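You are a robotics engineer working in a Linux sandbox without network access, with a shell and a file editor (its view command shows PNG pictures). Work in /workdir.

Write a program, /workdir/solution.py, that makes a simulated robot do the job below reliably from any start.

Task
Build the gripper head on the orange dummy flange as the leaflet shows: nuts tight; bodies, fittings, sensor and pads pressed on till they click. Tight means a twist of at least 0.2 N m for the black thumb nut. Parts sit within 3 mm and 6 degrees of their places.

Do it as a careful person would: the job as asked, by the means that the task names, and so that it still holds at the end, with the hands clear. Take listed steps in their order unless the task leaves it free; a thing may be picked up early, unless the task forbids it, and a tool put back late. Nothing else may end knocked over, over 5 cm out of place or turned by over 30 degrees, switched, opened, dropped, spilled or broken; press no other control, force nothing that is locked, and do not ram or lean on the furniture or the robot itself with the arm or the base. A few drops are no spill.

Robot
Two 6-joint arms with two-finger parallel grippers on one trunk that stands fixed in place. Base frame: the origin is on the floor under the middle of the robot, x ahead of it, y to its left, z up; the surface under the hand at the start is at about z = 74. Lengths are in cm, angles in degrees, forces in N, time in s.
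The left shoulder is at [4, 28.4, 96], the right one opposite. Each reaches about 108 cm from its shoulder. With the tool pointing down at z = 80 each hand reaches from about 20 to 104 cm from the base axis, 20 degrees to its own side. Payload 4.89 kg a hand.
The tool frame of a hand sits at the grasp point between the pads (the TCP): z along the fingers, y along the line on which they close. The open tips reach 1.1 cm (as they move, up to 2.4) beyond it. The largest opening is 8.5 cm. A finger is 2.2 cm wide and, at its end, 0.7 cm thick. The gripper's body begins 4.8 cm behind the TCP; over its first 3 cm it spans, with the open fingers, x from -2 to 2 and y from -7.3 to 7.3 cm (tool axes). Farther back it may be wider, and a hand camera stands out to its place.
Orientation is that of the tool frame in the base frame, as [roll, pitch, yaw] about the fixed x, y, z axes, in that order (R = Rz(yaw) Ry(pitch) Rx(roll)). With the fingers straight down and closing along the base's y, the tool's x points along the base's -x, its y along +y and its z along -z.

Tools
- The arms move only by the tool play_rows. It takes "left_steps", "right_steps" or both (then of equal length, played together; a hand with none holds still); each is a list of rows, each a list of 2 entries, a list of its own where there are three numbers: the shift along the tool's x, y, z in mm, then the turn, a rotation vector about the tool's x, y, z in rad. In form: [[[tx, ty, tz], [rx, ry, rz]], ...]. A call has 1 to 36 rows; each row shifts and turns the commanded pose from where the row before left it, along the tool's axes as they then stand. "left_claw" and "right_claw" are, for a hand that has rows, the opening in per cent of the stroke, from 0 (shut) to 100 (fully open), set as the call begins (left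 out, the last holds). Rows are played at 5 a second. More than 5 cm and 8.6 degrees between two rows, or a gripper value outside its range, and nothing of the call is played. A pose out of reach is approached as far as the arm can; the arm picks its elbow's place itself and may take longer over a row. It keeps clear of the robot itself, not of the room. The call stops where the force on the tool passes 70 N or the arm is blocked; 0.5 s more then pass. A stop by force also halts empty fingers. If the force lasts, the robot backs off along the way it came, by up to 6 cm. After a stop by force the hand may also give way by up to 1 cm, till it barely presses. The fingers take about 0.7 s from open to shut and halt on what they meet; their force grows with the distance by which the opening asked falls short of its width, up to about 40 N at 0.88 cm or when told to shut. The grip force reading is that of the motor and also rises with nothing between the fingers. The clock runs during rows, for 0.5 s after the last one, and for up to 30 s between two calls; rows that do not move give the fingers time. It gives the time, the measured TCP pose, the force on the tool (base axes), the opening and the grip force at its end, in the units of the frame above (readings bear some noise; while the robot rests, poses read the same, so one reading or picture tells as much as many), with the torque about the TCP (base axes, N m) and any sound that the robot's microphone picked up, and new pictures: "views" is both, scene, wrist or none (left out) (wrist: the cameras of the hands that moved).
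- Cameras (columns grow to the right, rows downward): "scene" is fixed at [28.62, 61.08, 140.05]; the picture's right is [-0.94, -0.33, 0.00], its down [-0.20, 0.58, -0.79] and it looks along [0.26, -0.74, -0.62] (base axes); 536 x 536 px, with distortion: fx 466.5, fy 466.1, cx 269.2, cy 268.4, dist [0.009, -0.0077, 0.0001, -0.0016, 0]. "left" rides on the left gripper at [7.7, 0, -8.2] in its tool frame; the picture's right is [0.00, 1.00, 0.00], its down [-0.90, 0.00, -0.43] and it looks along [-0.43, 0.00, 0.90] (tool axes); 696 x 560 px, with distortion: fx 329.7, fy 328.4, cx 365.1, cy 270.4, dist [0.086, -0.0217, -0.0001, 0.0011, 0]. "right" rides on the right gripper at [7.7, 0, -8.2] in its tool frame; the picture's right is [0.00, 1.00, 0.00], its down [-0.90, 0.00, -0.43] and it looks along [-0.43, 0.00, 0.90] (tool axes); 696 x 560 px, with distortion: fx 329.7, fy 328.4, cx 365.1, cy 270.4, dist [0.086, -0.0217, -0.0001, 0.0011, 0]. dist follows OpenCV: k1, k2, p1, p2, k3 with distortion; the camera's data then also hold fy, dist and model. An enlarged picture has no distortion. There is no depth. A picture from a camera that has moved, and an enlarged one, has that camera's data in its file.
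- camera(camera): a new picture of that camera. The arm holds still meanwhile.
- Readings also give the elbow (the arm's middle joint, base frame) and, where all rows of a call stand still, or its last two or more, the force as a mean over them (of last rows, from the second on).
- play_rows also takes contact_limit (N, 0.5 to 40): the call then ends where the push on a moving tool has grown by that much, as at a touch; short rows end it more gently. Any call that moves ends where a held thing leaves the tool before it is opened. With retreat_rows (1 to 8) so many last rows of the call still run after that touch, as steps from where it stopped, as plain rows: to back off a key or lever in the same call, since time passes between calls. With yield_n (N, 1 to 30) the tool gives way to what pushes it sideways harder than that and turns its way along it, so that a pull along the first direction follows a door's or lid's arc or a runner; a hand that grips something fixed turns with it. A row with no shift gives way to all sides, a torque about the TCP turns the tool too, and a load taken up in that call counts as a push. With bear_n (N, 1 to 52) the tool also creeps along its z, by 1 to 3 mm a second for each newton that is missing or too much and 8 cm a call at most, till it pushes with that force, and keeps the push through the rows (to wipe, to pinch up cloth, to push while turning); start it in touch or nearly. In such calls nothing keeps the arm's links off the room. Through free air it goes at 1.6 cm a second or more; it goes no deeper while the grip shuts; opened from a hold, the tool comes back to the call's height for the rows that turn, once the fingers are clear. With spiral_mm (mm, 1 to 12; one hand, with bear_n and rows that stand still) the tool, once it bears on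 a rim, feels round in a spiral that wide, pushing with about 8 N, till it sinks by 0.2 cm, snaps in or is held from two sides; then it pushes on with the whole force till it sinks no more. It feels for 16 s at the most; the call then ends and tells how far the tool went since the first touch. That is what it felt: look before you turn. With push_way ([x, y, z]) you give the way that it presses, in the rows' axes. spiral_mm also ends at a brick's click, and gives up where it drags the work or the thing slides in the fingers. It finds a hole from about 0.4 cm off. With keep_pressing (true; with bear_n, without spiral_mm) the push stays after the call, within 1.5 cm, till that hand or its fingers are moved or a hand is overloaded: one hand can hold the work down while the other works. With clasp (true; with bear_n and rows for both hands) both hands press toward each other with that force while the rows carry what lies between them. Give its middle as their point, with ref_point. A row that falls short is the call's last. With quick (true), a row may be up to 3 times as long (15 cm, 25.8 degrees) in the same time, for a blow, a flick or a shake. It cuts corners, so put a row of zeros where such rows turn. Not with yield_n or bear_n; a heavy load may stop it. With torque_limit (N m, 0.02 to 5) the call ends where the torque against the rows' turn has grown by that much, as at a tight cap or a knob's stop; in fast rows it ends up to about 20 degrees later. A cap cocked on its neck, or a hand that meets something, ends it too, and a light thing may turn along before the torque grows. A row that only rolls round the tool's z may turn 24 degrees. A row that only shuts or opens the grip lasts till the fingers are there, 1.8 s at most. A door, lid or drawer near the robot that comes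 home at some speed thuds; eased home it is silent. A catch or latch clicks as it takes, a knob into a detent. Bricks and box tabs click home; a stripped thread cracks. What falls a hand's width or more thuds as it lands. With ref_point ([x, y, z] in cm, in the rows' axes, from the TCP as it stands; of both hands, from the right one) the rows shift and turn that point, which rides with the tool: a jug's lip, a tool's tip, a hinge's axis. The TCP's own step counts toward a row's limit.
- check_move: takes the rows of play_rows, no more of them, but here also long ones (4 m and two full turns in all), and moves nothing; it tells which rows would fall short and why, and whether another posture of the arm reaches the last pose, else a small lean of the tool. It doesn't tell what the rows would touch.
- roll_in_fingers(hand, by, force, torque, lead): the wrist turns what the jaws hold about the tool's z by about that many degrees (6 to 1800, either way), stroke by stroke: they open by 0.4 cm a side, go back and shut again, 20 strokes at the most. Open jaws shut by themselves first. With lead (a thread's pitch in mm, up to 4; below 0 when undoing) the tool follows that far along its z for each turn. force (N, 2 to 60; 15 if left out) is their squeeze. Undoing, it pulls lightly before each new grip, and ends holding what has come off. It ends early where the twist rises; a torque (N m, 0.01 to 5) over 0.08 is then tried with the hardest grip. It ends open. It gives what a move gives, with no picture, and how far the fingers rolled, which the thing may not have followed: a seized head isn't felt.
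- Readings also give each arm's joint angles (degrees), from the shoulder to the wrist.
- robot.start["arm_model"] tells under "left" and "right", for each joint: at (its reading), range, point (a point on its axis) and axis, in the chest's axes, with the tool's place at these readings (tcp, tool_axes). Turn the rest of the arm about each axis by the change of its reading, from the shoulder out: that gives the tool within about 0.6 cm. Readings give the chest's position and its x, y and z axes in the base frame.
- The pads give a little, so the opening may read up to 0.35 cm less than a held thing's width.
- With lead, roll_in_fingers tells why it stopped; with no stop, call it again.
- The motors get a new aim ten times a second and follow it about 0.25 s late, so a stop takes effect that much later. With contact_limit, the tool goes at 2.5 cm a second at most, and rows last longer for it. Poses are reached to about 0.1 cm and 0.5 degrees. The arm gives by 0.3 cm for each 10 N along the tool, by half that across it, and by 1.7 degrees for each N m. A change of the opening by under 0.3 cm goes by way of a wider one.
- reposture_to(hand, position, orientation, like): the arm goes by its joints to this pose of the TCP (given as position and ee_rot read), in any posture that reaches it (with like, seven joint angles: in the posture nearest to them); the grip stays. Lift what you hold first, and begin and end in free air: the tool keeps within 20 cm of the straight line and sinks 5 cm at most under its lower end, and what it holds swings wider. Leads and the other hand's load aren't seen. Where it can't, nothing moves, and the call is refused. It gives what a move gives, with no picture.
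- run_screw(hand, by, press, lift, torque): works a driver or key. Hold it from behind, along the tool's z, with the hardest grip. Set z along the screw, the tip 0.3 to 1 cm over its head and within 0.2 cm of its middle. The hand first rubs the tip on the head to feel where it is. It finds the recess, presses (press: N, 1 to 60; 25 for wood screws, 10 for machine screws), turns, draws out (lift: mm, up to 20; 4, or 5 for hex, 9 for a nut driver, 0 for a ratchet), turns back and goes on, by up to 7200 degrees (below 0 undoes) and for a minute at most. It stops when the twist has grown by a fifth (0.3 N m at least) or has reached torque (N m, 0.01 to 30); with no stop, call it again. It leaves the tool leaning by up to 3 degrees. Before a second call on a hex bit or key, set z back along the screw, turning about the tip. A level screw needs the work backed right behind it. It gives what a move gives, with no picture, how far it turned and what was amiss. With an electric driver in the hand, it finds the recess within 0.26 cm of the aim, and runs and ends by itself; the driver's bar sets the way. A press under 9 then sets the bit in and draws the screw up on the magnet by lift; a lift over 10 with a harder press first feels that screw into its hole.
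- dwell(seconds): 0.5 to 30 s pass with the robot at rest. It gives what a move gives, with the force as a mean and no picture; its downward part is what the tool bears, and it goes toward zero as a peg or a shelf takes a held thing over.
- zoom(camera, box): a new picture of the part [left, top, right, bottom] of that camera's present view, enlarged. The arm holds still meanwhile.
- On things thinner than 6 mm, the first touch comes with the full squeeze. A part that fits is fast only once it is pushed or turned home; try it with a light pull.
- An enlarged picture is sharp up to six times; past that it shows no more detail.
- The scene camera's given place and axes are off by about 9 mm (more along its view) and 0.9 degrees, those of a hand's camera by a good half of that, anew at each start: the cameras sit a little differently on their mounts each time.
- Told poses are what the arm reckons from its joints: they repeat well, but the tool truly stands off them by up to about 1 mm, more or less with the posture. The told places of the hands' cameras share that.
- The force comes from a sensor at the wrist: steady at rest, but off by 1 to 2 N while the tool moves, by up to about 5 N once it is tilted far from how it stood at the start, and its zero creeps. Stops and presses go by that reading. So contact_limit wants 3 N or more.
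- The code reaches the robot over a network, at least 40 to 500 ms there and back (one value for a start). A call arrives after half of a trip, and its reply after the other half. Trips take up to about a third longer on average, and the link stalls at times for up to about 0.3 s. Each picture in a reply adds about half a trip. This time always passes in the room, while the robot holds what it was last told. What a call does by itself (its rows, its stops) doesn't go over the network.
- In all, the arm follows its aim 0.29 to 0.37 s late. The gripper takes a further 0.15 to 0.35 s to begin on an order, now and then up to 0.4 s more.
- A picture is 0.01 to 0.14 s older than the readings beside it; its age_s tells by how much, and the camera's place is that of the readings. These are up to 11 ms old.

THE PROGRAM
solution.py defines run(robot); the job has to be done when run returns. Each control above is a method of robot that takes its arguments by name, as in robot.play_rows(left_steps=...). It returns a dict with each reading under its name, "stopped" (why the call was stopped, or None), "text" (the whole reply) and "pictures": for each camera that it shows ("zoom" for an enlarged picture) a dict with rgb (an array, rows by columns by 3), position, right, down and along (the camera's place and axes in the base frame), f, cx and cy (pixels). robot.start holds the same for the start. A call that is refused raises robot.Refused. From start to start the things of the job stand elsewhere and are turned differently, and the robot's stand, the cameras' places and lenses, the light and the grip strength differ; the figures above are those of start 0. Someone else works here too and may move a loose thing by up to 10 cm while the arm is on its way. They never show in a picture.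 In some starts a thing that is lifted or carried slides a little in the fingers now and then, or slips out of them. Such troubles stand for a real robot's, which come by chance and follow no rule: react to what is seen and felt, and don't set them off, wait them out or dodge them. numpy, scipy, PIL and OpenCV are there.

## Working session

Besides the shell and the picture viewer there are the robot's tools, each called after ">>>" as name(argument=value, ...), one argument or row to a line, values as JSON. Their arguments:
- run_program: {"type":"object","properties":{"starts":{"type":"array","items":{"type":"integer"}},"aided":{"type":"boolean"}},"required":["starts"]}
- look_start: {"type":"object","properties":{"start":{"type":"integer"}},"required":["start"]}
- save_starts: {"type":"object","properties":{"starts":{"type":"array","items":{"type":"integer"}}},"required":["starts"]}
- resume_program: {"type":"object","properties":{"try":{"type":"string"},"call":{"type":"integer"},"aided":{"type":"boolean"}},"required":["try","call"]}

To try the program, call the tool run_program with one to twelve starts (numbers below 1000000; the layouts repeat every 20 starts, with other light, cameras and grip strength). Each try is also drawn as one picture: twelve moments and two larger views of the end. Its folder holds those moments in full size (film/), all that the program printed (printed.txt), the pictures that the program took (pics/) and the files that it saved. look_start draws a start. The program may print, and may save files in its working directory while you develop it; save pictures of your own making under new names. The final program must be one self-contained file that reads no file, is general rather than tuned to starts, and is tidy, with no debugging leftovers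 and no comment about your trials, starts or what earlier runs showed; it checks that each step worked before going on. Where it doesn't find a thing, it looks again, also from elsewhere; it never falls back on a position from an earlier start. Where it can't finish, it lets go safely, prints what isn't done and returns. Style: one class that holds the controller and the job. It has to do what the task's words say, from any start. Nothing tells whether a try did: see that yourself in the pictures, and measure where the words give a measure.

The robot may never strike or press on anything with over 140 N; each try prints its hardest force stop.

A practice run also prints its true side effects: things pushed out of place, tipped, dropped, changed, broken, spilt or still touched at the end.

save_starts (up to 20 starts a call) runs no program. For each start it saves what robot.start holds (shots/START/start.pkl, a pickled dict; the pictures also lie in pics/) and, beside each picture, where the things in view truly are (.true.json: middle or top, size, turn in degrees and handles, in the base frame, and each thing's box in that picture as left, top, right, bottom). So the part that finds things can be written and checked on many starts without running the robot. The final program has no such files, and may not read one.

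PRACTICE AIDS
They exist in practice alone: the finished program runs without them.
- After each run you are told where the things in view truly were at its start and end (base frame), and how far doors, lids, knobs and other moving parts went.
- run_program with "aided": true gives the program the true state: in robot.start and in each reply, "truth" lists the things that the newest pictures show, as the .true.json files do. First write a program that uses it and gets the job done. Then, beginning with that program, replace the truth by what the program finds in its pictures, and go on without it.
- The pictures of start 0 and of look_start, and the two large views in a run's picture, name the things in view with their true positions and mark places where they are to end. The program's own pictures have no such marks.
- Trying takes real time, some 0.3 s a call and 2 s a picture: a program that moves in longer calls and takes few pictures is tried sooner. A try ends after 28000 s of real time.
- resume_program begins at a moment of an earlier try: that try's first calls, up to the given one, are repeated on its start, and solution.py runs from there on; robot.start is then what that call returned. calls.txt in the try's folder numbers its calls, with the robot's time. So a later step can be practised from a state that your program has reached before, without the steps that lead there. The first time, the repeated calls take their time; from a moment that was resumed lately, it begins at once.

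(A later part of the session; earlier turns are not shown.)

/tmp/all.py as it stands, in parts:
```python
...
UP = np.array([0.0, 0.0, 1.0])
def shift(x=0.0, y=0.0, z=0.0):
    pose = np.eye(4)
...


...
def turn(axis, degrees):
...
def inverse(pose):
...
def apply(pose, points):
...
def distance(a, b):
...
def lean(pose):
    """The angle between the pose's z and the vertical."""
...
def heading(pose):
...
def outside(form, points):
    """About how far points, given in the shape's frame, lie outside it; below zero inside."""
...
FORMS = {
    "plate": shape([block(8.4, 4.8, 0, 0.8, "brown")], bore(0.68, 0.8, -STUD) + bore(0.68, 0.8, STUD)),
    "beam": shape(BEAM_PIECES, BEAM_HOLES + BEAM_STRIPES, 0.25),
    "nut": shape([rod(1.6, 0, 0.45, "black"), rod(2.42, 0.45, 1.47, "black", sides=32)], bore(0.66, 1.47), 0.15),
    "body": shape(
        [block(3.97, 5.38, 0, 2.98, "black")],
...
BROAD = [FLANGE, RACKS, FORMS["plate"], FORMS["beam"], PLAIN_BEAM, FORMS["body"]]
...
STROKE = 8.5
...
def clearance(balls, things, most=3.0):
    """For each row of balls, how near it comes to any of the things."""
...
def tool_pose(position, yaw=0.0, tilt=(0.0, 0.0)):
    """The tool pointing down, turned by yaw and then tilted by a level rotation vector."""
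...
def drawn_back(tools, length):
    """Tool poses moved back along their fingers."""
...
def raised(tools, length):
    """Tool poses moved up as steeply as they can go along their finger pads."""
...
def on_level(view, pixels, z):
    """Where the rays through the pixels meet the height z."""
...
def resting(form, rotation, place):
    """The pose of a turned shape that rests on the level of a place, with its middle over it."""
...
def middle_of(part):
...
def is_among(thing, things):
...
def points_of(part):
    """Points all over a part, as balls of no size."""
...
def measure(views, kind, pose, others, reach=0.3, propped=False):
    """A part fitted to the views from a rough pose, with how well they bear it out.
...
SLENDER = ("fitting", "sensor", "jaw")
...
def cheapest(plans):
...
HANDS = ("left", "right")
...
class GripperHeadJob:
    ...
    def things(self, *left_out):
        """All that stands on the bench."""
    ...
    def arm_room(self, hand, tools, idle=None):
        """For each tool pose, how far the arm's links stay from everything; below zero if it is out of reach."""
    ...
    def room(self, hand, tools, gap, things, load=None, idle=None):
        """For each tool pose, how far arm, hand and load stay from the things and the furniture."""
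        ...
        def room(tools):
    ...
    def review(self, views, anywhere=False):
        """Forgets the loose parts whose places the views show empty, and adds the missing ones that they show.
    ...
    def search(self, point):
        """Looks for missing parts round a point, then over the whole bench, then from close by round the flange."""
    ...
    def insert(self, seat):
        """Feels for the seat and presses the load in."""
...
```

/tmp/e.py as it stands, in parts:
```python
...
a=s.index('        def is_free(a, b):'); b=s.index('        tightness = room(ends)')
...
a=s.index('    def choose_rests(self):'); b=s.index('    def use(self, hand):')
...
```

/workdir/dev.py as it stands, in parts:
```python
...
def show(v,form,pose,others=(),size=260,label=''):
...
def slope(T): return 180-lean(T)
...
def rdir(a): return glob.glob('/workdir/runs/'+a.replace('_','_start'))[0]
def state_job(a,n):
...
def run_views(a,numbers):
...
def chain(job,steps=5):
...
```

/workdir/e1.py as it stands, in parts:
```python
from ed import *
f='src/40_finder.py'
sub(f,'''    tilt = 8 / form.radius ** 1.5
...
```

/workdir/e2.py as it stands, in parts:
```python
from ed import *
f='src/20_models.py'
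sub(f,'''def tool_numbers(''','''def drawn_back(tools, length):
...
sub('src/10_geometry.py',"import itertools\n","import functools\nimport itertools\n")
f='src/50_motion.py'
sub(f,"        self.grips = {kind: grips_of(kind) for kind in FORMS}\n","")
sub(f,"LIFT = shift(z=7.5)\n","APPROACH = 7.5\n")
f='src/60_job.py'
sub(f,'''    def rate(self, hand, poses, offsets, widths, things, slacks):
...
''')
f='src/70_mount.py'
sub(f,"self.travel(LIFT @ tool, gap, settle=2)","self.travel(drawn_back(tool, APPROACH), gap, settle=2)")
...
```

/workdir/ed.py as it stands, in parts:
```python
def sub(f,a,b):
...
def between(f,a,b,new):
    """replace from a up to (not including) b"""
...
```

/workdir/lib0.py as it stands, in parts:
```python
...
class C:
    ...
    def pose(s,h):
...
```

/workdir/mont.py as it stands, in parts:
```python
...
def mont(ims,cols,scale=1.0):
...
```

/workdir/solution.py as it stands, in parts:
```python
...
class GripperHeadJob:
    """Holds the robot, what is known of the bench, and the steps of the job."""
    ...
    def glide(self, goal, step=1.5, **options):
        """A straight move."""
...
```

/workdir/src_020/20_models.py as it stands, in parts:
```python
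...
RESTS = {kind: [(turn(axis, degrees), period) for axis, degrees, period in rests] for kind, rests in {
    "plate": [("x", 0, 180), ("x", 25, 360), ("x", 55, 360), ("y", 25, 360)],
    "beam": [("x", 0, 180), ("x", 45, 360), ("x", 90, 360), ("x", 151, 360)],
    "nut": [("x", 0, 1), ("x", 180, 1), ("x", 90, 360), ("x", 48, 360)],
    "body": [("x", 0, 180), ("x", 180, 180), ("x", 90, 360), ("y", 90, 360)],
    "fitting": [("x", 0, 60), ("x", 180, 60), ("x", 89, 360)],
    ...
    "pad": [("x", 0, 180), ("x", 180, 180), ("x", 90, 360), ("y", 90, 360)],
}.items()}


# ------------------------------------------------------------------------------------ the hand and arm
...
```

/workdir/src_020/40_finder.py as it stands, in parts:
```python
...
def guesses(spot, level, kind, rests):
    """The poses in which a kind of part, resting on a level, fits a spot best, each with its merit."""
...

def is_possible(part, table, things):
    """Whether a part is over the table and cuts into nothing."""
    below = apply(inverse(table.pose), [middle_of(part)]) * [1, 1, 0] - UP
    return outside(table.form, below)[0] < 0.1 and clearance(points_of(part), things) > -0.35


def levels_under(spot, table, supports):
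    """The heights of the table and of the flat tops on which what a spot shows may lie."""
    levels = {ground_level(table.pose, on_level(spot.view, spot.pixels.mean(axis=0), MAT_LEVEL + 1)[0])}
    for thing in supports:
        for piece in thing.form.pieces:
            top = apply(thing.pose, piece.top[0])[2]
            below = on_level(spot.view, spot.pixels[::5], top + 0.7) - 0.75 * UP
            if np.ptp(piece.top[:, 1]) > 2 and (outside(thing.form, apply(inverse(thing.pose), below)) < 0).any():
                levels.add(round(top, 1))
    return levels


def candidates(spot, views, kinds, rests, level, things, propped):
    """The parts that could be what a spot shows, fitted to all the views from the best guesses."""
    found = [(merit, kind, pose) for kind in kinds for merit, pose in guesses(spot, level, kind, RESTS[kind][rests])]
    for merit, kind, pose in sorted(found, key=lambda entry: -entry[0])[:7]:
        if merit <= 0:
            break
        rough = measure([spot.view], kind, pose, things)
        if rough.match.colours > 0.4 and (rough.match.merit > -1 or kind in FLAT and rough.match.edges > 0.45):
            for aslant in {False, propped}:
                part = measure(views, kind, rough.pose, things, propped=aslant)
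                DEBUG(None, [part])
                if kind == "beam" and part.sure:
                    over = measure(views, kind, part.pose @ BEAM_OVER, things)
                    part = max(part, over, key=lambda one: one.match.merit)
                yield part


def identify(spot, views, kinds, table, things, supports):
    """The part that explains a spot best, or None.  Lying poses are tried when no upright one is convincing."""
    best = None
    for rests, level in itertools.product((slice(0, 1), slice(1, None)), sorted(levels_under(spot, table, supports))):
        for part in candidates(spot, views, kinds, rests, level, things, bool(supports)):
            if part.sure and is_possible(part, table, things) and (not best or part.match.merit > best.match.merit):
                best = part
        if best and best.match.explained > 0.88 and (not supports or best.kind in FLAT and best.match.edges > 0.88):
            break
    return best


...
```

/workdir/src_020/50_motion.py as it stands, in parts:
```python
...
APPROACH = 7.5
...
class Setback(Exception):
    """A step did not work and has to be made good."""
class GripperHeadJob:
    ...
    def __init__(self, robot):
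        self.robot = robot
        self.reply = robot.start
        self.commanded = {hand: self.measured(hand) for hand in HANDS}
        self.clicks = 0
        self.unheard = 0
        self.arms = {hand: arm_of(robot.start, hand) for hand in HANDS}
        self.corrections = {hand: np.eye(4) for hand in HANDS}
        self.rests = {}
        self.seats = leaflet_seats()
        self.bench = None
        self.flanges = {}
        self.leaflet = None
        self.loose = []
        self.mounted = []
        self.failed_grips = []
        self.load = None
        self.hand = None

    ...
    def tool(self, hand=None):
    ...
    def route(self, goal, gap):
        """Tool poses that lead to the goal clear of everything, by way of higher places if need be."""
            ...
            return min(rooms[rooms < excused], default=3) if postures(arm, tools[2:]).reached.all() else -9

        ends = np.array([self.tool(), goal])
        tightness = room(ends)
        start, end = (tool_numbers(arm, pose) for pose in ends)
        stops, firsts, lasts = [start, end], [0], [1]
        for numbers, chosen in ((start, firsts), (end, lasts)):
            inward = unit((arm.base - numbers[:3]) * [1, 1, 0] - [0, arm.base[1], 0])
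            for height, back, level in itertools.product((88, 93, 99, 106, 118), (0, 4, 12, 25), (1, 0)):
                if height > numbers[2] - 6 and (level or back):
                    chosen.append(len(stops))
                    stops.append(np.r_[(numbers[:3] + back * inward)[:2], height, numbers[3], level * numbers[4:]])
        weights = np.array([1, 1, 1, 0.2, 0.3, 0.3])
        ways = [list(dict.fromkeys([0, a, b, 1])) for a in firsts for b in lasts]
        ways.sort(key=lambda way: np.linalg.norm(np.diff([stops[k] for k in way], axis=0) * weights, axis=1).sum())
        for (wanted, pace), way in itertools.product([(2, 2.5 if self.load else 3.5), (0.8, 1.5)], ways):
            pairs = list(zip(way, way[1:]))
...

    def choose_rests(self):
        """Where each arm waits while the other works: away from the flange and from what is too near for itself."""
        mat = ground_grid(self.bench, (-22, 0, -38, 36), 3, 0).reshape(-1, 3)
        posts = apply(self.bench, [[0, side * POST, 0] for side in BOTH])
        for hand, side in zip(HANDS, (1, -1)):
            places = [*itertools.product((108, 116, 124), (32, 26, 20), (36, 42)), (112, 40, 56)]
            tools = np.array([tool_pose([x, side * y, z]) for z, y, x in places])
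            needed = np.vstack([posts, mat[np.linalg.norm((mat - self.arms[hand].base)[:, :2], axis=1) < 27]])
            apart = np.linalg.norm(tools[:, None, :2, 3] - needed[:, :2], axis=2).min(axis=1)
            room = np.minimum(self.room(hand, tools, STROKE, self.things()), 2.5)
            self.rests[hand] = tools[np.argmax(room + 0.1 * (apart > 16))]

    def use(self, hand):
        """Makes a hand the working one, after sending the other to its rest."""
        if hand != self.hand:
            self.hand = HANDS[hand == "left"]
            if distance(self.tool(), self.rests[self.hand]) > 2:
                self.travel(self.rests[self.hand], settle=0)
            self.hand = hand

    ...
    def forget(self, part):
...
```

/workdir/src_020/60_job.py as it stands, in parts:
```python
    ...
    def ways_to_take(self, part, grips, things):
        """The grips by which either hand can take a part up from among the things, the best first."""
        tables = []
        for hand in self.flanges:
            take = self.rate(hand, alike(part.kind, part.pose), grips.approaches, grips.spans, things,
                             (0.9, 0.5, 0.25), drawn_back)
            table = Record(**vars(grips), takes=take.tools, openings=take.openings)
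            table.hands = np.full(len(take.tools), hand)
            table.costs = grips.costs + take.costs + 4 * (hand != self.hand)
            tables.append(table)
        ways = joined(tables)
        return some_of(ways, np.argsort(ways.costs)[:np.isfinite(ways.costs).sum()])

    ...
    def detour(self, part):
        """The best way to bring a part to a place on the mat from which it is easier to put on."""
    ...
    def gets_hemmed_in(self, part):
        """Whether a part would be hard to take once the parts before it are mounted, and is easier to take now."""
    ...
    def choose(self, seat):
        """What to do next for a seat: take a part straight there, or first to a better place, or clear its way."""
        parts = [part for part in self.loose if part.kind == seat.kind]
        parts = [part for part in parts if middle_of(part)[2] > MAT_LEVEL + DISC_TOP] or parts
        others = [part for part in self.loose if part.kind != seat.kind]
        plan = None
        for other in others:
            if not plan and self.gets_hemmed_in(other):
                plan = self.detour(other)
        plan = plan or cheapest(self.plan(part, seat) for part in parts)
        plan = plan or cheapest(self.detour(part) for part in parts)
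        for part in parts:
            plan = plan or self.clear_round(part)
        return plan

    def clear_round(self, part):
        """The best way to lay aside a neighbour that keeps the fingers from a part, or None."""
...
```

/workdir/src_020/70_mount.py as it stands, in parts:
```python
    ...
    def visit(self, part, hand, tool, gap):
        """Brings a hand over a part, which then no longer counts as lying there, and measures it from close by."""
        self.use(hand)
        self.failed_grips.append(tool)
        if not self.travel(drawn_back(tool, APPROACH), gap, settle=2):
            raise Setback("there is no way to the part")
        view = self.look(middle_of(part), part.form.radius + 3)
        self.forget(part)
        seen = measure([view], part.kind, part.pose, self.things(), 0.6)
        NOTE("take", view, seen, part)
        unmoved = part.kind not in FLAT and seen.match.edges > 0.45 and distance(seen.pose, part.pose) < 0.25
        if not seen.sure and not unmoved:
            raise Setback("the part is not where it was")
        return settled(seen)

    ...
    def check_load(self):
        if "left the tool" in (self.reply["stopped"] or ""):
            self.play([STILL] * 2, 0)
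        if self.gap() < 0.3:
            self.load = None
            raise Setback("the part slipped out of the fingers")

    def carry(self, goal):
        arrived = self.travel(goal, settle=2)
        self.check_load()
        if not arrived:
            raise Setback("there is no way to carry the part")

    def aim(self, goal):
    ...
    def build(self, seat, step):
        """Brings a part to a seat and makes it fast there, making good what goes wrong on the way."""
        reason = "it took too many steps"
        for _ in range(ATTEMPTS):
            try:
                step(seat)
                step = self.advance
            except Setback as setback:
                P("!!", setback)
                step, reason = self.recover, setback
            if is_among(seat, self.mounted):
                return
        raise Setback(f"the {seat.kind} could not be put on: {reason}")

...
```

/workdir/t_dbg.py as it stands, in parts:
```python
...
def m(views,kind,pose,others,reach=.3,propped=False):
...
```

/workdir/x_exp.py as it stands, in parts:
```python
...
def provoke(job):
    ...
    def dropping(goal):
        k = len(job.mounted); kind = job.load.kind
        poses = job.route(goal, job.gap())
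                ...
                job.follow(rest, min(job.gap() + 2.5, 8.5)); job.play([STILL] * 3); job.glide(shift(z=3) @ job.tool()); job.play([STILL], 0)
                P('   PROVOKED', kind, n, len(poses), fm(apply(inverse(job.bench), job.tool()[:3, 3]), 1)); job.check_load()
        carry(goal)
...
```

View /workdir/v/a.png

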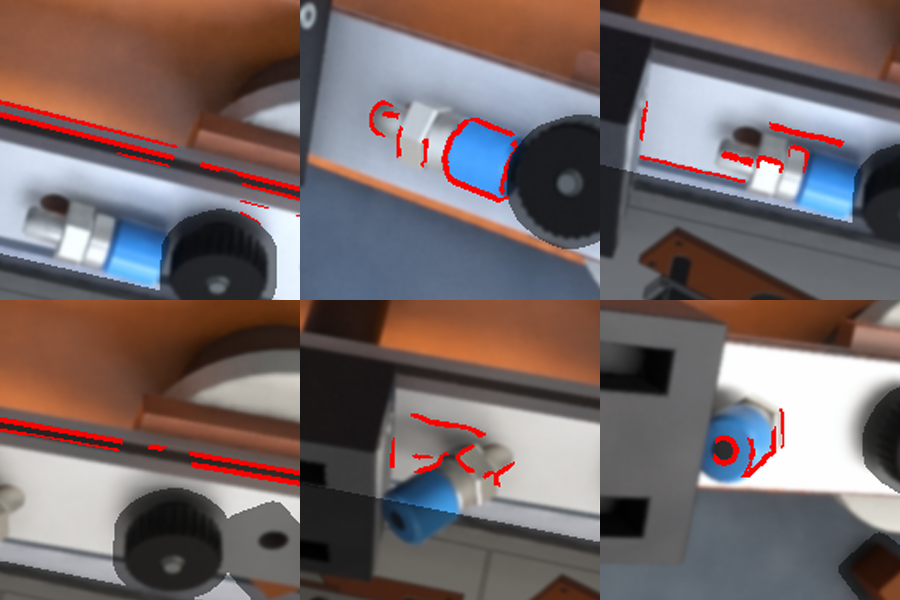

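```bash
cd /workdir && export OMP_NUM_THREADS=1; python - <<'E'
from ed import sub
sub('src/40_finder.py','''            top = apply(thing.pose, piece.top[0])[2]
            below = on_level(spot.view, spot.pixels[::5], top + 0.7) - 0.75 * UP
''','''            top = apply(thing.pose, piece.top.mean(axis=0))[2]
            below = on_level(spot.view, spot.pixels[::5], top + 0.7) - 1.1 * UP
''')
import glob,re,collections
C=collections.Counter(); runs=0
for f in sorted(glob.glob('runs/0[12]*/log.txt')):
    L=open(f).read().split('\n'); kind=None
    for i,l in enumerate(L):
        if l.startswith('== ') and len(l.split())>4: kind=l.split()[3]; k0=i
        if l.startswith('!!') and 'slipped' in l and 'PROVOKED' not in L[i-1] and kind:
            seg='\n'.join(L[k0:i]); last=[x for x in L[k0:i] if re.match(r'\d+ ',x)]
            j=max(n for n,x in enumerate(last) if 'claw=0.0' in x and 'g0.0' not in x) if any('claw=0.0' in x and 'g0.0' not in x for x in last) else 0
            ev=next((x for x in last[j+1:] if 'left the' in x or 'g0.0' in x),last[-1]); m=re.search(r'step=(\d+).*row (\d+)',ev)
            where='seat' if '* held' in seg or '* slid' in seg else 'lift' if 'cont=20' in ev else 'carry-end' if not m or int(m[1])-int(m[2])<3 else 'carry'
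            C[where]+=1; C[kind]+=1
print(C)
E
(python t_dbg.py 021_142 248 fitting 60 62 > o1.txt 2>&1 & python t_dbg.py 021_120 328 fitting 84 86 > o2.txt 2>&1; wait); grep -v "False False" o1.txt | cut -c1-150 | head -20; cut -c1-150 o2.txt | head -20
```

```text
Counter({'carry-end': 20, 'right': 16, 'lift': 14, 'carry': 10, 'left': 6, 'beam': 6, 'nut': 6, 'jaw': 5, 'pad': 2, 'body': 1, 'sensor': 1, 'plate': 1})
['fitting']
spot 61 27 [[ 49. -17.  76.]] None
spot 62 13 [[ 49. -21.  76.]] None
spot 61 10 [[ 54. -19.  76.]] None
spot 60 8 [[ 49. -16.  76.]] None
spot 60 7 [[ 45. -22.  76.]] None
spot 61 10 [[50. -2. 76.]] None
2.9025301933288574
['fitting']
spot 85 21 [[ 65. -15.  76.]] None
spot 85 7 [[ 68. -21.  76.]] None
    1 0 from [ 63.5 -16.9  75.9] 89 -> [ 63.6 -17.   75.9] 82 89 ed 0.55 ex 0.00 le 1.58 co 0.00 me -0.24 False False
spot 84 7 [[ 64. -16.  76.]] None
    1 0 from [ 65.1 -26.   75. ] 89 -> [ 65.1 -26.3  75. ] -86 89 ed 0.43 ex 0.00 le 1.17 co 0.00 me -0.16 False False
spot 86 6 [[ 64. -24.  76.]] None
spot 86 34 [[ 74. -24.  76.]] None
spot 84 32 [[ 73. -27.  76.]] None
spot 85 8 [[65. -2. 76.]] None
2.6614625453948975
```

```bash
cd /workdir && export OMP_NUM_THREADS=1; cat > /tmp/q.py <<'E'
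import sys; sys.path.insert(0,'/workdir')
from dev import *
import dev
job=state_job('021_142',248); V=run_views('021_142',[60,61,62]); l0=dev.levels_under
def l(spot,table,sup):
    r=l0(spot,table,sup); print(spot.view.number,round(spot.length),r,len(sup)); return r
dev.levels_under=l; job.review(V,True)
print([(m.kind,is_among(m.form,BROAD),m.pose[:3,3]) for m in job.mounted])
E
python /tmp/q.py; for f in runs/01[89]*/log.txt runs/021*/log.txt; do grep -B3 "slipped" $f | grep -v PROVOKED | grep -E "left the|STOP" | cut -c1-140; done | head -30
```

```text
61 27 {74.2, np.float64(75.1), np.float64(77.8), np.float64(78.7), np.float64(79.5), np.float64(80.7)} 6
62 13 {np.float64(80.7), 74.2, np.float64(75.1)} 6
61 10 {np.float64(80.7), 74.2} 6
60 8 {np.float64(80.7), 74.2, np.float64(75.1), np.float64(83.9)} 6
60 7 {74.2, np.float64(75.1)} 6
60 3 {74.2, np.float64(75.1), np.float64(77.8), np.float64(78.7), np.float64(79.5)} 6
60 3 {np.float64(80.7), 74.2, np.float64(75.1)} 6
60 3 {74.2, np.float64(75.1), np.float64(77.8), np.float64(78.7), np.float64(79.5), np.float64(80.7)} 6
61 10 {74.2, np.float64(75.1), np.float64(79.5)} 6
[('plate', True, array([ 47.032, -12.061,  78.668])), ('beam', True, array([ 47.04 , -12.056,  79.363])), ('nut', False, array([ 47.015, -14.864,  80.882])), ('nut', False, array([47.02 , -9.264, 80.914])), ('body', True, array([ 47.083, -24.243,  80.966])), ('body', True, array([47.075,  0.161, 80.923]))]
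90 223s r  cont=20 step=8 [73.0 11.5 84.0] F[0.8 -0.4 0.0] g0.00 STOP row 8: the held thing left the tool 
374 882s r  cont=20 step=8 [79.2 -14.3 85.3] F[0.9 -0.2 0.1] g0.00 STOP row 7: the held thing left the tool 
307 718s r  step=25 [51.1 -41.5 88.2] F[0.2 -1.5 -0.3] g0.00 STOP row 9: the held thing left the tool heard: thud
257 648s r  cont=20 step=8 [47.8 -30.5 83.7] F[0.5 -0.4 -0.3] g0.00 STOP row 6: the held thing left the tool 
313 763s r  cont=20 step=8 [47.7 -30.5 85.9] F[0.3 -0.4 -0.7] g0.00 STOP row 8: the held thing left the tool 
64 174s r  cont=20 step=8 [56.8 -29.5 84.2] F[-0.4 -0.1 0.3] g0.00 STOP row 8: the held thing left the tool 
368 988s r  step=16 [62.8 -36.9 92.3] F[-0.5 -0.1 0.0] g0.00 STOP row 14: the held thing left the tool heard: thud
77 197s r  cont=20 step=8 [55.1 3.6 81.7] F[0.4 0.4 0.8] g0.00 STOP row 5: the held thing left the tool 
124 319s l  step=19 [50.1 3.4 87.0] F[-1.1 1.2 1.5] g0.00 STOP row 10: the held thing left the tool 
217 512s r  cont=20 step=8 [64.3 8.2 82.9] F[-0.4 0.6 -0.4] g0.00 STOP row 7: the held thing left the tool 
454 1108s r  step=13 [69.0 -11.8 79.9] F[0.3 0.9 -0.8] g0.00 STOP row 10: the held thing left the tool 
150 417s l  cont=20 step=8 [45.7 -4.2 84.1] F[2.7 -0.1 -1.1] g0.00 STOP row 8: the held thing left the tool 
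127 330s r  cont=20 step=8 [45.6 -19.2 84.8] F[-1.4 0.0 -1.0] g0.00 STOP row 8: the held thing left the tool 
516 1339s r  cont=20 step=8 [50.5 -43.8 84.5] F[-0.3 -0.1 -1.3] g0.00 STOP row 8: the held thing left the tool 
48 133s l  cont=20 step=8 [45.3 14.5 83.8] F[0.0 -0.3 0.0] g0.00 STOP row 8: the held thing left the tool 
77 208s l  step=11 [60.6 -16.8 88.7] F[-0.1 0.0 0.2] g0.00 STOP row 11: the held thing left the tool 
```

```bash
cd /workdir && export OMP_NUM_THREADS=1; cat > /tmp/q.py <<'E'
import sys; sys.path.insert(0,'/workdir')
from dev import *
import dev
job=state_job('021_142',248); V=run_views('021_142',[60,61,62]); g0=dev.guesses; m0=dev.measure; ims=[]
def g(spot,level,kind,rests):
    f=g0(spot,level,kind,rests)
    if level>80: print(spot.view.number,round(spot.length),round(level,1),[(round(m,1),apply(p,FORMS[kind].middle).round(1).tolist(),round(lean(p)),round(heading(p))) for m,p in f])
    if level>80 and spot.view.number==62:
        for m,p in f:
            r=m0([spot.view],kind,p,job.things()); print('    ',{k:round(float(x),2) for k,x in vars(r.match).items()}); ims.append(show(spot.view,r.form,r.pose,job.things(),200))
    return f
dev.guesses=g; job.review(V,True)
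best=max((measure(V,'fitting',resting(FORMS['fitting'],turn('z',y)@turn('x',89),np.array([46.8,-18.1,80.9])),job.things(),propped=True) for y in range(0,360,15)),key=lambda p:p.match.merit)
print(middle_of(best),heading(best.pose),vars(best.match),best.sure,clearance(points_of(best),job.things()))
ims+=[show(v,best.form,best.pose,job.things(),200) for v in V]; cv2.imwrite('v/a.png',mont(ims,4,1))
E
python /tmp/q.py
```

```text
61 27 80.7 []
61 27 80.7 []
62 13 80.7 [(np.float64(-0.6), [46.6, -16.1, 82.6], 0, 7)]
     {'edges': 0.34, 'explained': 0.77, 'length': 13.35, 'colours': 0.58, 'merit': -0.54}
62 13 80.7 [(np.float64(-2.7), [46.8, -16.5, 82.6], 180, 23), (np.float64(0.4), [47.3, -17.3, 81.5], 89, -3), (np.float64(-0.0), [47.3, -18.3, 81.5], 89, 180)]
     {'edges': 0.31, 'explained': 0.61, 'length': 13.07, 'colours': 0.0, 'merit': -2.94}
     {'edges': 0.36, 'explained': 0.75, 'length': 15.28, 'colours': 0.0, 'merit': -0.14}
     {'edges': 0.51, 'explained': 0.76, 'length': 18.47, 'colours': 0.91, 'merit': 1.9}
61 10 80.7 [(np.float64(-3.5), [45.5, -21.7, 82.6], 0, 38)]
61 10 80.7 [(np.float64(-3.3), [47.1, -17.2, 82.6], 180, 23), (np.float64(-0.1), [47.2, -19.6, 81.5], 89, 180), (np.float64(-0.8), [47.2, -17.3, 81.5], 89, 3)]
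60 8 80.7 []
60 8 83.9 []
60 8 80.7 []
60 8 83.9 []
60 3 80.7 []
60 3 80.7 []
60 3 80.7 [(np.float64(-4.5), [48.2, -16.9, 82.6], 0, 7)]
60 3 80.7 [(np.float64(-3.1), [46.1, -17.5, 82.6], 180, 23), (np.float64(-0.9), [47.4, -17.3, 81.5], 89, -3), (np.float64(-1.0), [47.3, -18.0, 81.5], 89, 180)]
[ 47.232 -18.179  81.664] 176.48613996460253 {'edges': np.float64(0.702906283650934), 'explained': np.float64(0.704199341971769), 'length': np.float64(52.40597190577541), 'colours': np.float32(0.8528028), 'merit': np.float64(3.7785019963514124)} True 0.07063140235241416
```

View /workdir/v/a.png

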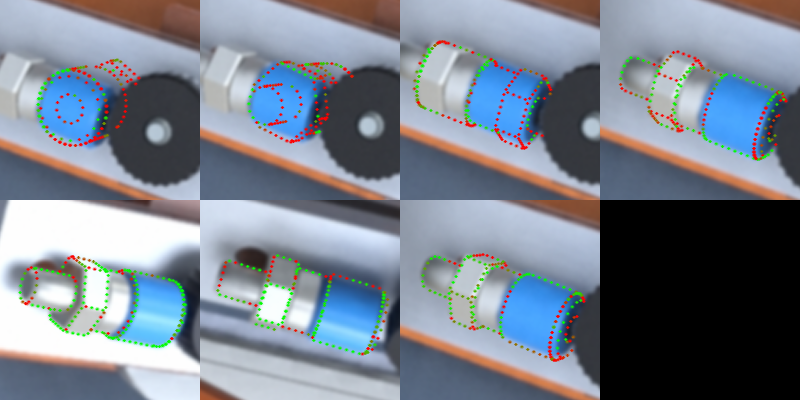

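```bash
cd /workdir && export OMP_NUM_THREADS=1; python - <<'E'
from ed import sub
sub('src/40_finder.py','        if merit <= 0:\n','        if merit <= (-3.5 if propped else 0):\n')
import glob,re,collections
from dev import FORMS
D=collections.defaultdict(list)
for f in glob.glob('runs/01[5-9]*/log.txt')+glob.glob('runs/02*/log.txt'):
    for m in re.finditer(r'\* found (\w+) .* L (\d+)',open(f).read()): D[m[1]].append(round(int(m[2])/FORMS[m[1]].radius,1))
for k,v in D.items(): print(k,len(v),sorted(v)[:10])
E
(python t_dbg.py 021_142 248 fitting 60 62 > o1.txt 2>&1 & python t_dbg.py 021_120 328 fitting 84 86 > o2.txt 2>&1; wait); grep -v "False False" o1.txt | cut -c1-150 | head -20; grep -v "co 0.[0-3]" o2.txt | cut -c1-150 | head -20
```

```text
beam 102 [5.5, 6.3, 6.7, 7.0, 7.1, 7.3, 7.6, 7.7, 10.8, 11.9]
body 128 [12.3, 12.3, 12.3, 15.6, 16.4, 18.0, 18.6, 18.6, 18.9, 19.4]
plate 141 [2.9, 11.3, 11.3, 11.9, 12.2, 12.4, 12.8, 13.0, 13.4, 14.0]
sensor 72 [6.1, 6.4, 6.8, 6.8, 7.7, 7.7, 7.7, 7.7, 8.0, 8.0]
jaw 257 [2.9, 3.3, 9.4, 9.4, 9.8, 9.8, 9.8, 10.2, 10.2, 10.2]
nut 151 [7.1, 9.9, 12.0, 12.7, 13.4, 14.1, 14.8, 14.8, 15.5, 16.2]
pad 270 [7.0, 7.6, 9.9, 9.9, 9.9, 10.5, 10.5, 10.5, 10.5, 11.1]
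fitting 128 [5.0, 5.5, 7.0, 7.0, 7.0, 7.5, 9.0, 9.5, 10.0, 10.5]
['fitting']
spot 61 27 [[ 49. -17.  76.]] None
    3 1 from [ 47.3 -18.3  81.4] 91 -> [ 47.2 -18.2  81.7] -180 87 ed 0.71 ex 0.70 le 52.45 co 0.80 me 3.97 True 0.08
spot 62 13 [[ 49. -21.  76.]] fitting
1.6184804439544678
['fitting']
spot 85 21 [[ 65. -15.  76.]] None
spot 85 7 [[ 68. -21.  76.]] None
    1 0 from [ 61.7 -21.9  82.8] 0 -> [ 61.7 -21.8  82.8] 23 0 ed 0.41 ex 0.52 le 9.18 co 0.61 me -2.52 False False
spot 84 7 [[ 64. -16.  76.]] None
spot 86 6 [[ 64. -24.  76.]] None
spot 86 34 [[ 74. -24.  76.]] None
spot 84 32 [[ 73. -27.  76.]] None
spot 85 8 [[65. -2. 76.]] None
3.4560039043426514
```

```bash
cd /workdir && export OMP_NUM_THREADS=1; python - <<'E'
from ed import sub
f='src/40_finder.py'
sub(f,'''    found = [(merit, kind, pose) for kind in kinds for merit, pose in guesses(spot, level, kind, RESTS[kind][rests])]
''','''    found = [(merit, kind, pose) for kind in rests for merit, pose in guesses(spot, level, kind, rests[kind])]
''')
sub(f,'def candidates(spot, views, kinds, rests,','def candidates(spot, views, rests,')
sub(f,'''    """The part that explains a spot best, or None.  Lying poses are tried when no upright one is convincing."""
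    best = None
    for rests, level in itertools.product((slice(0, 1), slice(1, None)), sorted(levels_under(spot, table, supports))):
        for part in candidates(spot, views, kinds, rests, level, things, bool(supports)):
            if part.sure and is_possible(part, table, things) and (not best or part.match.merit > best.match.merit):
                best = part
''','''    """The part that explains a spot best, or None.  Upright poses are tried first, then lying and leaning ones."""
    upright, lying = ({kind: RESTS[kind][some] for kind in kinds} for some in (slice(1), slice(1, None)))
    leaning = {kind: LEANS for kind in kinds if supports and kind in SLENDER}
    best = None
    for rests, level in itertools.product((upright, lying, leaning), sorted(levels_under(spot, table, supports))):
        if rests is leaning and best and best.match.explained > 0.8:
            break
        for part in candidates(spot, views, rests, level, things, bool(supports)):
            if is_credible(part, table, things) and (not best or part.match.merit > best.match.merit):
                best = part
''')
sub(f,'''def is_possible(part, table, things):
    """Whether a part is over the table and cuts into nothing."""
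    below = apply(inverse(table.pose), [middle_of(part)]) * [1, 1, 0] - UP
    return outside(table.form, below)[0] < 0.1 and clearance(points_of(part), things) > -0.35
''','''def is_credible(part, table, things):
    """Whether enough of a part is seen, and it is over the table and cuts into nothing."""
    below = apply(inverse(table.pose), [middle_of(part)]) * [1, 1, 0] - UP
    return (part.sure and part.match.length > 4 * part.form.radius and outside(table.form, below)[0] < 0.1
            and clearance(points_of(part), things) > -0.35)
''')
sub('src/20_models.py','''}.items()}
''','''}.items()}
LEANS = [(turn("x", degrees), 360) for degrees in (25, 55, 125)]
''')
E
grep -n is_possible *.py | grep -v "^final\|^solution"; cat > /tmp/q.sh <<'E'
for a in "81 83" "84 86" "87 98" "99 101" "105 107" "111 113"; do echo "-- $a"; python t_dbg.py 021_120 328 fitting $a 2>&1 | grep -E "^    [2-9]|^    1[0-9]|fitting$|^[0-9]" | cut -c1-150 | tail -4; done
E
sh /tmp/q.sh
```

```text
e1.py:28:            if part.sure and is_possible(part, table, things) and (not best or part.match.merit > best.match.merit):
-- 81 83
    3 0 from [ 62.  -20.2  82.3] 48 -> [ 62.1 -20.4  82.3] 10 42 ed 0.68 ex 0.84 le 57.70 co 0.86 me 17.80 True -0.28
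    3 1 from [ 62.  -20.2  82.3] 48 -> [ 62.1 -20.4  82.3] 12 40 ed 0.83 ex 0.91 le 58.07 co 0.89 me 27.63 True -0.34
spot 81 16 [[ 64. -18.  76.]] fitting
4.67982029914856
-- 84 86
    3 0 from [ 62.1 -20.2  82.3] 47 -> [ 62.1 -20.3  82.3] 10 43 ed 0.61 ex 0.84 le 52.53 co 0.85 me 4.77 True -0.25
    3 1 from [ 62.1 -20.2  82.3] 47 -> [ 62.1 -20.4  82.3] 12 41 ed 0.71 ex 0.88 le 52.68 co 0.79 me 9.14 True -0.33
spot 84 7 [[ 64. -16.  76.]] fitting
4.309694766998291
-- 87 98
    12 0 from [ 62.4 -22.   82.3] 53 -> [ 62.4 -22.   82.3] -159 52 ed 0.40 ex 0.63 le 30.01 co 0.77 me -5.77 False False
    12 1 from [ 61.8 -20.9  82.8] 27 -> [ 62.1 -20.4  82.2] 10 44 ed 0.49 ex 0.82 le 45.67 co 0.77 me -1.47 False False
    12 0 from [ 61.9 -20.2  82.3] 53 -> [ 62.  -20.2  82.3] 8 51 ed 0.45 ex 0.85 le 46.86 co 0.81 me -1.57 False False
6.948825120925903
-- 99 101
    3 0 from [ 62.1 -20.3  82.3] 43 -> [ 62.1 -20.4  82.3] 9 40 ed 0.74 ex 0.88 le 51.12 co 0.83 me 10.89 True -0.31
    3 1 from [ 62.1 -20.3  82.3] 43 -> [ 62.1 -20.4  82.3] 12 40 ed 0.76 ex 0.89 le 50.90 co 0.83 me 11.58 True -0.31
spot 99 3 [[ 61. -16.  76.]] fitting
8.50236439704895
-- 105 107
    3 1 from [ 66.1 -19.7  75.9] 126 -> [ 66.4 -19.6  75. ] 36 139 ed 0.41 ex 0.48 le 5.13 co 0.26 me -0.85 False False
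    3 1 from [ 65.1 -19.7  77. ] 25 -> [ 64.3 -19.9  78.8] -41 44 ed 0.40 ex 0.99 le 10.87 co 0.49 me 0.04 False False
    3 1 from [ 65.5 -19.8  76.8] 125 -> [ 65.9 -20.6  75.7] 93 150 ed 0.57 ex 0.21 le 4.56 co 0.00 me -0.57 False False
4.36158013343811
-- 111 113
    3 0 from [ 62.1 -20.3  82.2] 51 -> [ 62.1 -20.4  82.2] 10 43 ed 0.62 ex 0.70 le 46.98 co 0.89 me 3.94 True -0.31
    3 1 from [ 62.1 -20.3  82.2] 51 -> [ 62.1 -20.4  82.3] 12 40 ed 0.78 ex 0.83 le 46.36 co 0.96 me 16.08 True -0.32
spot 112 9 [[ 68. -23.  76.]] fitting
4.3728601932525635
```

```bash
cd /workdir && export OMP_NUM_THREADS=1; sed -i 's/and clearance(points_of(part), things) > -0.35)/and clearance(points_of(part), things) > -0.45)/' src/40_finder.py; cat > /tmp/q.py <<'E'
import sys; sys.path.insert(0,'/workdir')
from dev import *
for r,n,ks in (('021_142',248,[60,61,62]),('021_120',328,[84,85,86])):
    job=state_job(r,n); old=[p for p in job.loose if p.kind=='fitting']; job.review(run_views(r,ks),True); print(r); chain(job)
E
cat > /tmp/q2.py <<'E'
import sys; sys.path.insert(0,'/workdir')
from dev import *
rng=np.random.default_rng(0)
for r,n in (('021_142',42),('021_159',42),('021_158',42)):
    job=state_job(r,n); N=1500
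    pts=apply(job.bench,np.c_[rng.uniform(-23,9,N),rng.uniform(-40,37,N),rng.uniform(3,16,N)])
    for hand,side in zip(HANDS,(-1,1)):
        a=rng.uniform(0,6.28,N); s=rng.choice([0,0,15,30,45],N); tools=np.array([tool_pose(p,rng.uniform(-120,120),(t*np.cos(b),t*np.sin(b))) for p,t,b in zip(pts,s,a)])
        job.rests={}; ok=job.arm_room(hand,tools)>1; out=[]; job.leaflet=None
        for x,y,z in [(36,32,108),(36,32,118),(42,36,118),(42,42,118),(50,40,118),(56,40,112),(56,40,118),(64,40,118),(42,42,124),(50,40,124),(56,42,124)]:
            t=tool_pose([x,side*y,z]); out.append(f'{x},{y},{z}: {100*np.mean(job.arm_room(hand,tools[ok],t)<=1):.0f}% r{job.room(HANDS[hand=="left"],t[None],8.5,job.things())[0]:.1f}')
        print(job.bench[:2,3].round(),hand,' | '.join(out))
E
(python /tmp/q.py > o1.txt 2>&1 & python /tmp/q2.py > o2.txt 2>&1; wait); cat o1.txt o2.txt
```

```text
021_142
     fitting right cost 75 w 1.58/1.58 slopes 42,45 grip [-1.9  0.   4.1] 3s
021_120
     fitting right cost 53 w 1.58/1.58 slopes 4,45 grip [1.9 0.  4.1] 7s
[ 47. -12.] left 36,32,108: 33% r3.0 | 36,32,118: 15% r3.0 | 42,36,118: 13% r3.0 | 42,42,118: 10% r3.0 | 50,40,118: 9% r3.0 | 56,40,112: 10% r3.0 | 56,40,118: 6% r3.0 | 64,40,118: 6% r2.7 | 42,42,124: 6% r3.0 | 50,40,124: 4% r3.0 | 56,42,124: 5% r1.7
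[ 47. -12.] right 36,32,108: 6% r3.0 | 36,32,118: 2% r3.0 | 42,36,118: 1% r3.0 | 42,42,118: 1% r3.0 | 50,40,118: 1% r3.0 | 56,40,112: 1% r-1.0 | 56,40,118: 1% r3.0 | 64,40,118: 1% r3.0 | 42,42,124: 1% r3.0 | 50,40,124: 1% r3.0 | 56,42,124: 1% r3.0
[ 62. -17.] left 36,32,108: 16% r3.0 | 36,32,118: 5% r3.0 | 42,36,118: 5% r3.0 | 42,42,118: 2% r3.0 | 50,40,118: 4% r3.0 | 56,40,112: 7% r3.0 | 56,40,118: 2% r3.0 | 64,40,118: 0% r3.0 | 42,42,124: 1% r3.0 | 50,40,124: 0% r3.0 | 56,42,124: 0% r3.0
[ 62. -17.] right 36,32,108: 1% r3.0 | 36,32,118: 0% r3.0 | 42,36,118: 0% r3.0 | 42,42,118: 0% r3.0 | 50,40,118: 0% r3.0 | 56,40,112: 0% r3.0 | 56,40,118: 0% r3.0 | 64,40,118: 0% r3.0 | 42,42,124: 0% r3.0 | 50,40,124: 0% r3.0 | 56,42,124: 0% r3.0
[ 77. -17.] left 36,32,108: 2% r3.0 | 36,32,118: 0% r3.0 | 42,36,118: 0% r3.0 | 42,42,118: 0% r3.0 | 50,40,118: 1% r3.0 | 56,40,112: 4% r3.0 | 56,40,118: 1% r3.0 | 64,40,118: 1% r3.0 | 42,42,124: 0% r3.0 | 50,40,124: 0% r3.0 | 56,42,124: 0% r3.0
[ 77. -17.] right 36,32,108: 0% r3.0 | 36,32,118: 0% r3.0 | 42,36,118: 0% r3.0 | 42,42,118: 0% r3.0 | 50,40,118: 0% r3.0 | 56,40,112: 0% r3.0 | 56,40,118: 0% r3.0 | 64,40,118: 0% r3.0 | 42,42,124: 0% r3.0 | 50,40,124: 0% r3.0 | 56,42,124: 0% r3.0
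```

```bash
cd /workdir && cat src/*.py > solution.py && cat >> solution.py <<'E'

def run(robot):
    job = GripperHeadJob(robot); job.hand = 'left'; ims = []
    job.glide(tool_pose([50, 15, 116]), 3)
    for yaw, tilt in ((0, (0, -60)), (0, (0, -125)), (-50, (-95, -80))):
        job.glide(tool_pose([62, 8, 122], yaw, tilt), 3, settle=2)
        p = robot.camera(camera='left')['pictures']['left']; ims.append(p['rgb'][::2, ::2, ::-1]); print(p['along'], p['down'])
    cv2.imwrite('up.png', np.hstack(ims))
E
```

```text
(no output)
```

>>> run_program(
  starts=[120],
  aided=true,
)

```text
start 120: the program ran to its end; ended at 17 s after 7 calls; force stops 0; side effects: none; picture: runs/022_start120/film.png
truly, at the start (base frame, cm): brown adapter plate middle [62.3, 13.3, 74.6], turned -90.0 degrees; gripper beam middle [43.6, -7.2, 75.3], turned 70.0 degrees; steel jaw middle [49.9, -42.2, 76.5], turned -103.0 degrees; steel jaw middle [42.7, -31.4, 76.5], turned -115.0 degrees; steel jaw middle [54.8, -18.3, 76.5], turned -74.0 degrees; steel jaw middle [47.7, -30.4, 76.5], turned 169.0 degrees; black thumb nut middle [39.7, 19.2, 74.9], turned 64.0 degrees; black gripper body middle [49.6, 17.4, 75.7], turned -6.0 degrees; blue air fitting middle [84.5, -43.5, 75.9], turned -142.0 degrees; orange finger pad middle [69.3, -9.0, 75.3], turned 48.0 degrees; orange finger pad middle [52.1, -24.6, 75.3], turned 15.0 degrees; black thumb nut middle [55.1, 3.6, 74.9], turned 54.0 degrees; black gripper body middle [77.7, 14.6, 75.5], turned -171.0 degrees; blue air fitting middle [77.5, -40.2, 75.9], turned 85.0 degrees; orange finger pad middle [46.8, -49.3, 75.3], turned 66.0 degrees; orange finger pad middle [70.7, -40.4, 75.3], turned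 41.0 degrees
truly, at the end (base frame, cm): brown adapter plate middle [62.3, 13.3, 74.6], turned -90.0 degrees; gripper beam middle [43.6, -7.2, 75.3], turned 70.0 degrees; steel jaw middle [49.9, -42.2, 76.5], turned -103.0 degrees; steel jaw middle [42.7, -31.4, 76.5], turned -115.0 degrees; steel jaw middle [54.8, -18.3, 76.5], turned -74.0 degrees; steel jaw middle [47.7, -30.4, 76.5], turned 169.0 degrees; black thumb nut middle [39.7, 19.2, 74.9], turned 64.0 degrees; black gripper body middle [49.6, 17.4, 75.7], turned -6.0 degrees; blue air fitting middle [84.5, -43.5, 75.9], turned -142.0 degrees; orange finger pad middle [69.3, -9.0, 75.3], turned 48.0 degrees; orange finger pad middle [52.1, -24.6, 75.3], turned 15.0 degrees; black thumb nut middle [55.1, 3.6, 74.9], turned 54.0 degrees; black gripper body middle [77.7, 14.6, 75.5], turned -171.0 degrees; blue air fitting middle [77.5, -40.2, 75.9], turned 85.0 degrees; orange finger pad middle [46.8, -49.3, 75.3], turned 66.0 degrees; orange finger pad middle [70.7, -40.4, 75.3], turned 41.0 degrees
[ 0.9968 -0.0013 -0.0803] [0.0803 0.001  0.9968]
[ 4.935e-01 -2.000e-04  8.697e-01] [-8.697e-01 -8.000e-04  4.935e-01]
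[ 0.3296 -0.3858  0.8616] [-0.558   0.6566  0.5075]
```

View /workdir/runs/022_start120/up.png

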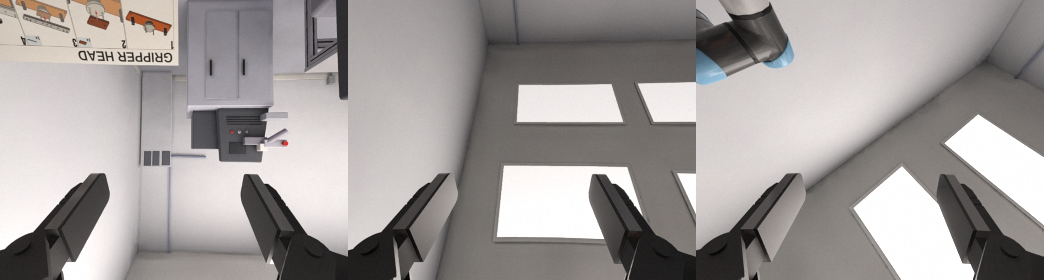

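```bash
cd /workdir && cp final_020.py solution.py
```

```text
(no output)
```

```bash
cd /workdir && export OMP_NUM_THREADS=1; python - <<'E'
from ed import sub, between
f='src/50_motion.py'
between(f,'    def choose_rests(self):','    def use(self','''    def choose_rests(self):
        """Where each arm waits while the other works: high up, so that the other can pass below it."""
        for hand, side in zip(HANDS, (1, -1)):
            tools = np.array([tool_pose([x, side * y, 124]) for y in (40, 33, 26, 20) for x in (50, 43, 36)])
            self.rests[hand] = tools[np.argmax(np.minimum(self.room(hand, tools, STROKE, self.things()), 2.9))]

''')
sub(f,'(88, 93, 99, 106, 118)','(88, 93, 99, 106, 119)')
sub(f,'''        self.failed_grips = []
''','''        self.failed_grips = []
        self.dead_ends = Counter()
''')
f='src/60_job.py'
sub(f,'take.costs + 4 * (hand != self.hand)','take.costs + 4 * (hand != self.hand) + 30 * self.dead_ends[hand]')
sub(f,'''        others = [part for part in self.loose if part.kind != seat.kind]
        plan = None
        for other in others:
            if not plan and self.gets_hemmed_in(other):
                plan = self.detour(other)
        plan = plan or cheapest(self.plan(part, seat) for part in parts)
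        plan = plan or cheapest(self.detour(part) for part in parts)
        for part in parts:
            plan = plan or self.clear_round(part)
        return plan
''','''        for other in self.loose:
            plan = other.kind != seat.kind and self.gets_hemmed_in(other) and self.detour(other)
            if plan:
                return plan
        plan = cheapest(self.plan(part, seat) for part in parts)
        if not plan or plan.cost > 100:
            plan = cheapest([plan, *map(self.detour, parts)])
        return plan or next(filter(None, map(self.clear_round, parts)), None)
''')
f='src/70_mount.py'
sub(f,'''            raise Setback("there is no way to the part")
        view =''','''            self.dead_ends[hand] += 1
            raise Setback("there is no way to the part")
        view =''')
sub(f,'''        if not arrived:
''','''        if not arrived:
            self.dead_ends[self.hand] += 1
''')
sub(f,'''        reason = "it took too many steps"
''','''        reason = "it took too many steps"
        self.dead_ends.clear()
''')
E
cat > t_all.py <<'E'
from dev import *
# t_all.py run_start ... : plans the whole job from the first state and checks every route
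for a in sys.argv[1:]:
    n=min(int(re.search(r'state(\d+)',f)[1]) for f in glob.glob(rdir(a)+'/state*.pk')); job=state_job(a,n); lf=job.leaflet; job.leaflet=None; job.rests={}; job.choose_rests(); job.leaflet=lf
    job.commanded=dict(job.rests); out=[]; t=time.time()
    for seat in job.seats:
        for k in range(4):
            pl=job.choose(seat)
            if not pl: out.append(seat.kind+' NONE'); break
            if pl.hand!=job.hand and distance(job.tool(),job.rests[job.hand])>2:
                if job.route(job.rests[job.hand],4) is None: out.append('NOREST')
                job.commanded[job.hand]=job.rests[job.hand]
            job.hand=pl.hand; g=drawn_back(pl.take,APPROACH); bad=' NOWAY'*(job.route(g,pl.opening) is None); job.forget(pl.part); job.commanded[pl.hand]=g
            job.load=Record(kind=pl.part.kind,form=pl.part.form,grip=pl.grip); g=shift(z=pl.goal.depth+3.6 if pl.goal is seat else 2)@pl.put
            bad+=' NOCARRY'*(job.route(g,pl.width) is None); job.load=None; job.commanded[pl.hand]=raised(pl.put,5)
            if bad or pl.cost>60 or pl.goal is not seat: out.append(f'{pl.part.kind} {pl.hand[0]}{pl.cost:.0f}/{slope(pl.take):.0f},{slope(pl.put):.0f}'+('' if pl.goal is seat else ' DET')+bad)
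            if pl.goal is seat: break
            job.loose.append(pl.goal)
        job.mounted.append(seat)
    print(a,job.bench[:2,3].round(),[r[:2,3].astype(int).tolist() for r in job.rests.values()],round(time.time()-t),'|'.join(out),flush=True)
E
ls -d runs/01[4-9]* runs/021* | sed 's/runs.//;s/start//' | while read r; do s=${r#*_}; ls runs/${r%_*}_start$s/state* >/dev/null 2>&1 && echo "$((s%20)) $r"; done | sort -n -k1,1 -s | awk '{a[$1]=$2} END{for(k=0;k<20;k++) printf "%s ", (k in a)?a[k]:"none"k}'
```

```text
021_120 018_61 021_142 018_63 018_64 019_125 017_106 019_127 017_108 018_69 015_50 019_131 021_152 021_153 019_134 021_155 019_136 021_137 021_158 021_159 
```

```bash
cd /workdir && export OMP_NUM_THREADS=1; (python t_all.py 021_120 018_61 021_142 018_63 018_64 019_125 017_106 019_127 017_108 018_69 > o1.txt 2>&1 & python t_all.py 015_50 019_131 021_152 021_153 019_134 021_155 019_136 021_137 021_158 021_159 > o2.txt 2>&1; wait); cat o1.txt o2.txt
```

```text
021_120 [ 62. -12.] [[50, 40], [50, -40]] 49 
018_61 [ 72. -12.] [[50, 40], [50, -40]] 45 
021_142 [ 47. -12.] [[50, 40], [50, -40]] 28 
018_63 [ 67. -12.] [[50, 40], [50, -40]] 24 plate NONE
018_64 [ 67. -22.] [[50, 40], [50, -40]] 39 
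019_125 [ 72. -12.] [[50, 40], [50, -40]] 52 pad r67/30,30
017_106 [ 62. -12.] [[50, 40], [50, -40]] 50 
019_127 [ 72. -17.] [[50, 40], [50, -40]] 39 
017_108 [ 62. -22.] [[50, 40], [50, -40]] 58 fitting r86/10,0 DET|pad r105/30,60
018_69 [ 72. -12.] [[50, 40], [50, -40]] 56 jaw r98/45,45|pad r60/15,15
015_50 [ 77. -12.] [[50, 40], [50, -40]] 47 sensor r143/16,17 DET|sensor r75/61,30|pad r86/15,15
019_131 [ 87. -12.] [[50, 40], [50, -40]] 50 jaw r39/15,15 DET|jaw r36/0,0 DET|pad r62/15,15
021_152 [ 57. -22.] [[50, 40], [50, -40]] 44 
021_153 [ 67. -12.] [[50, 40], [50, -40]] 60 sensor r25/15,15 DET|fitting l77/46,45
019_134 [ 47. -12.] [[50, 40], [50, -40]] 34 
021_155 [ 62. -12.] [[50, 40], [50, -40]] 53 
019_136 [ 87. -12.] [[50, 40], [50, -40]] 26 
021_137 [ 67. -22.] [[50, 40], [50, -40]] 28 
021_158 [ 77. -17.] [[50, 40], [50, -40]] 31 
021_159 [ 62. -17.] [[50, 40], [50, -40]] 41 pad r157/10,0 DET
```

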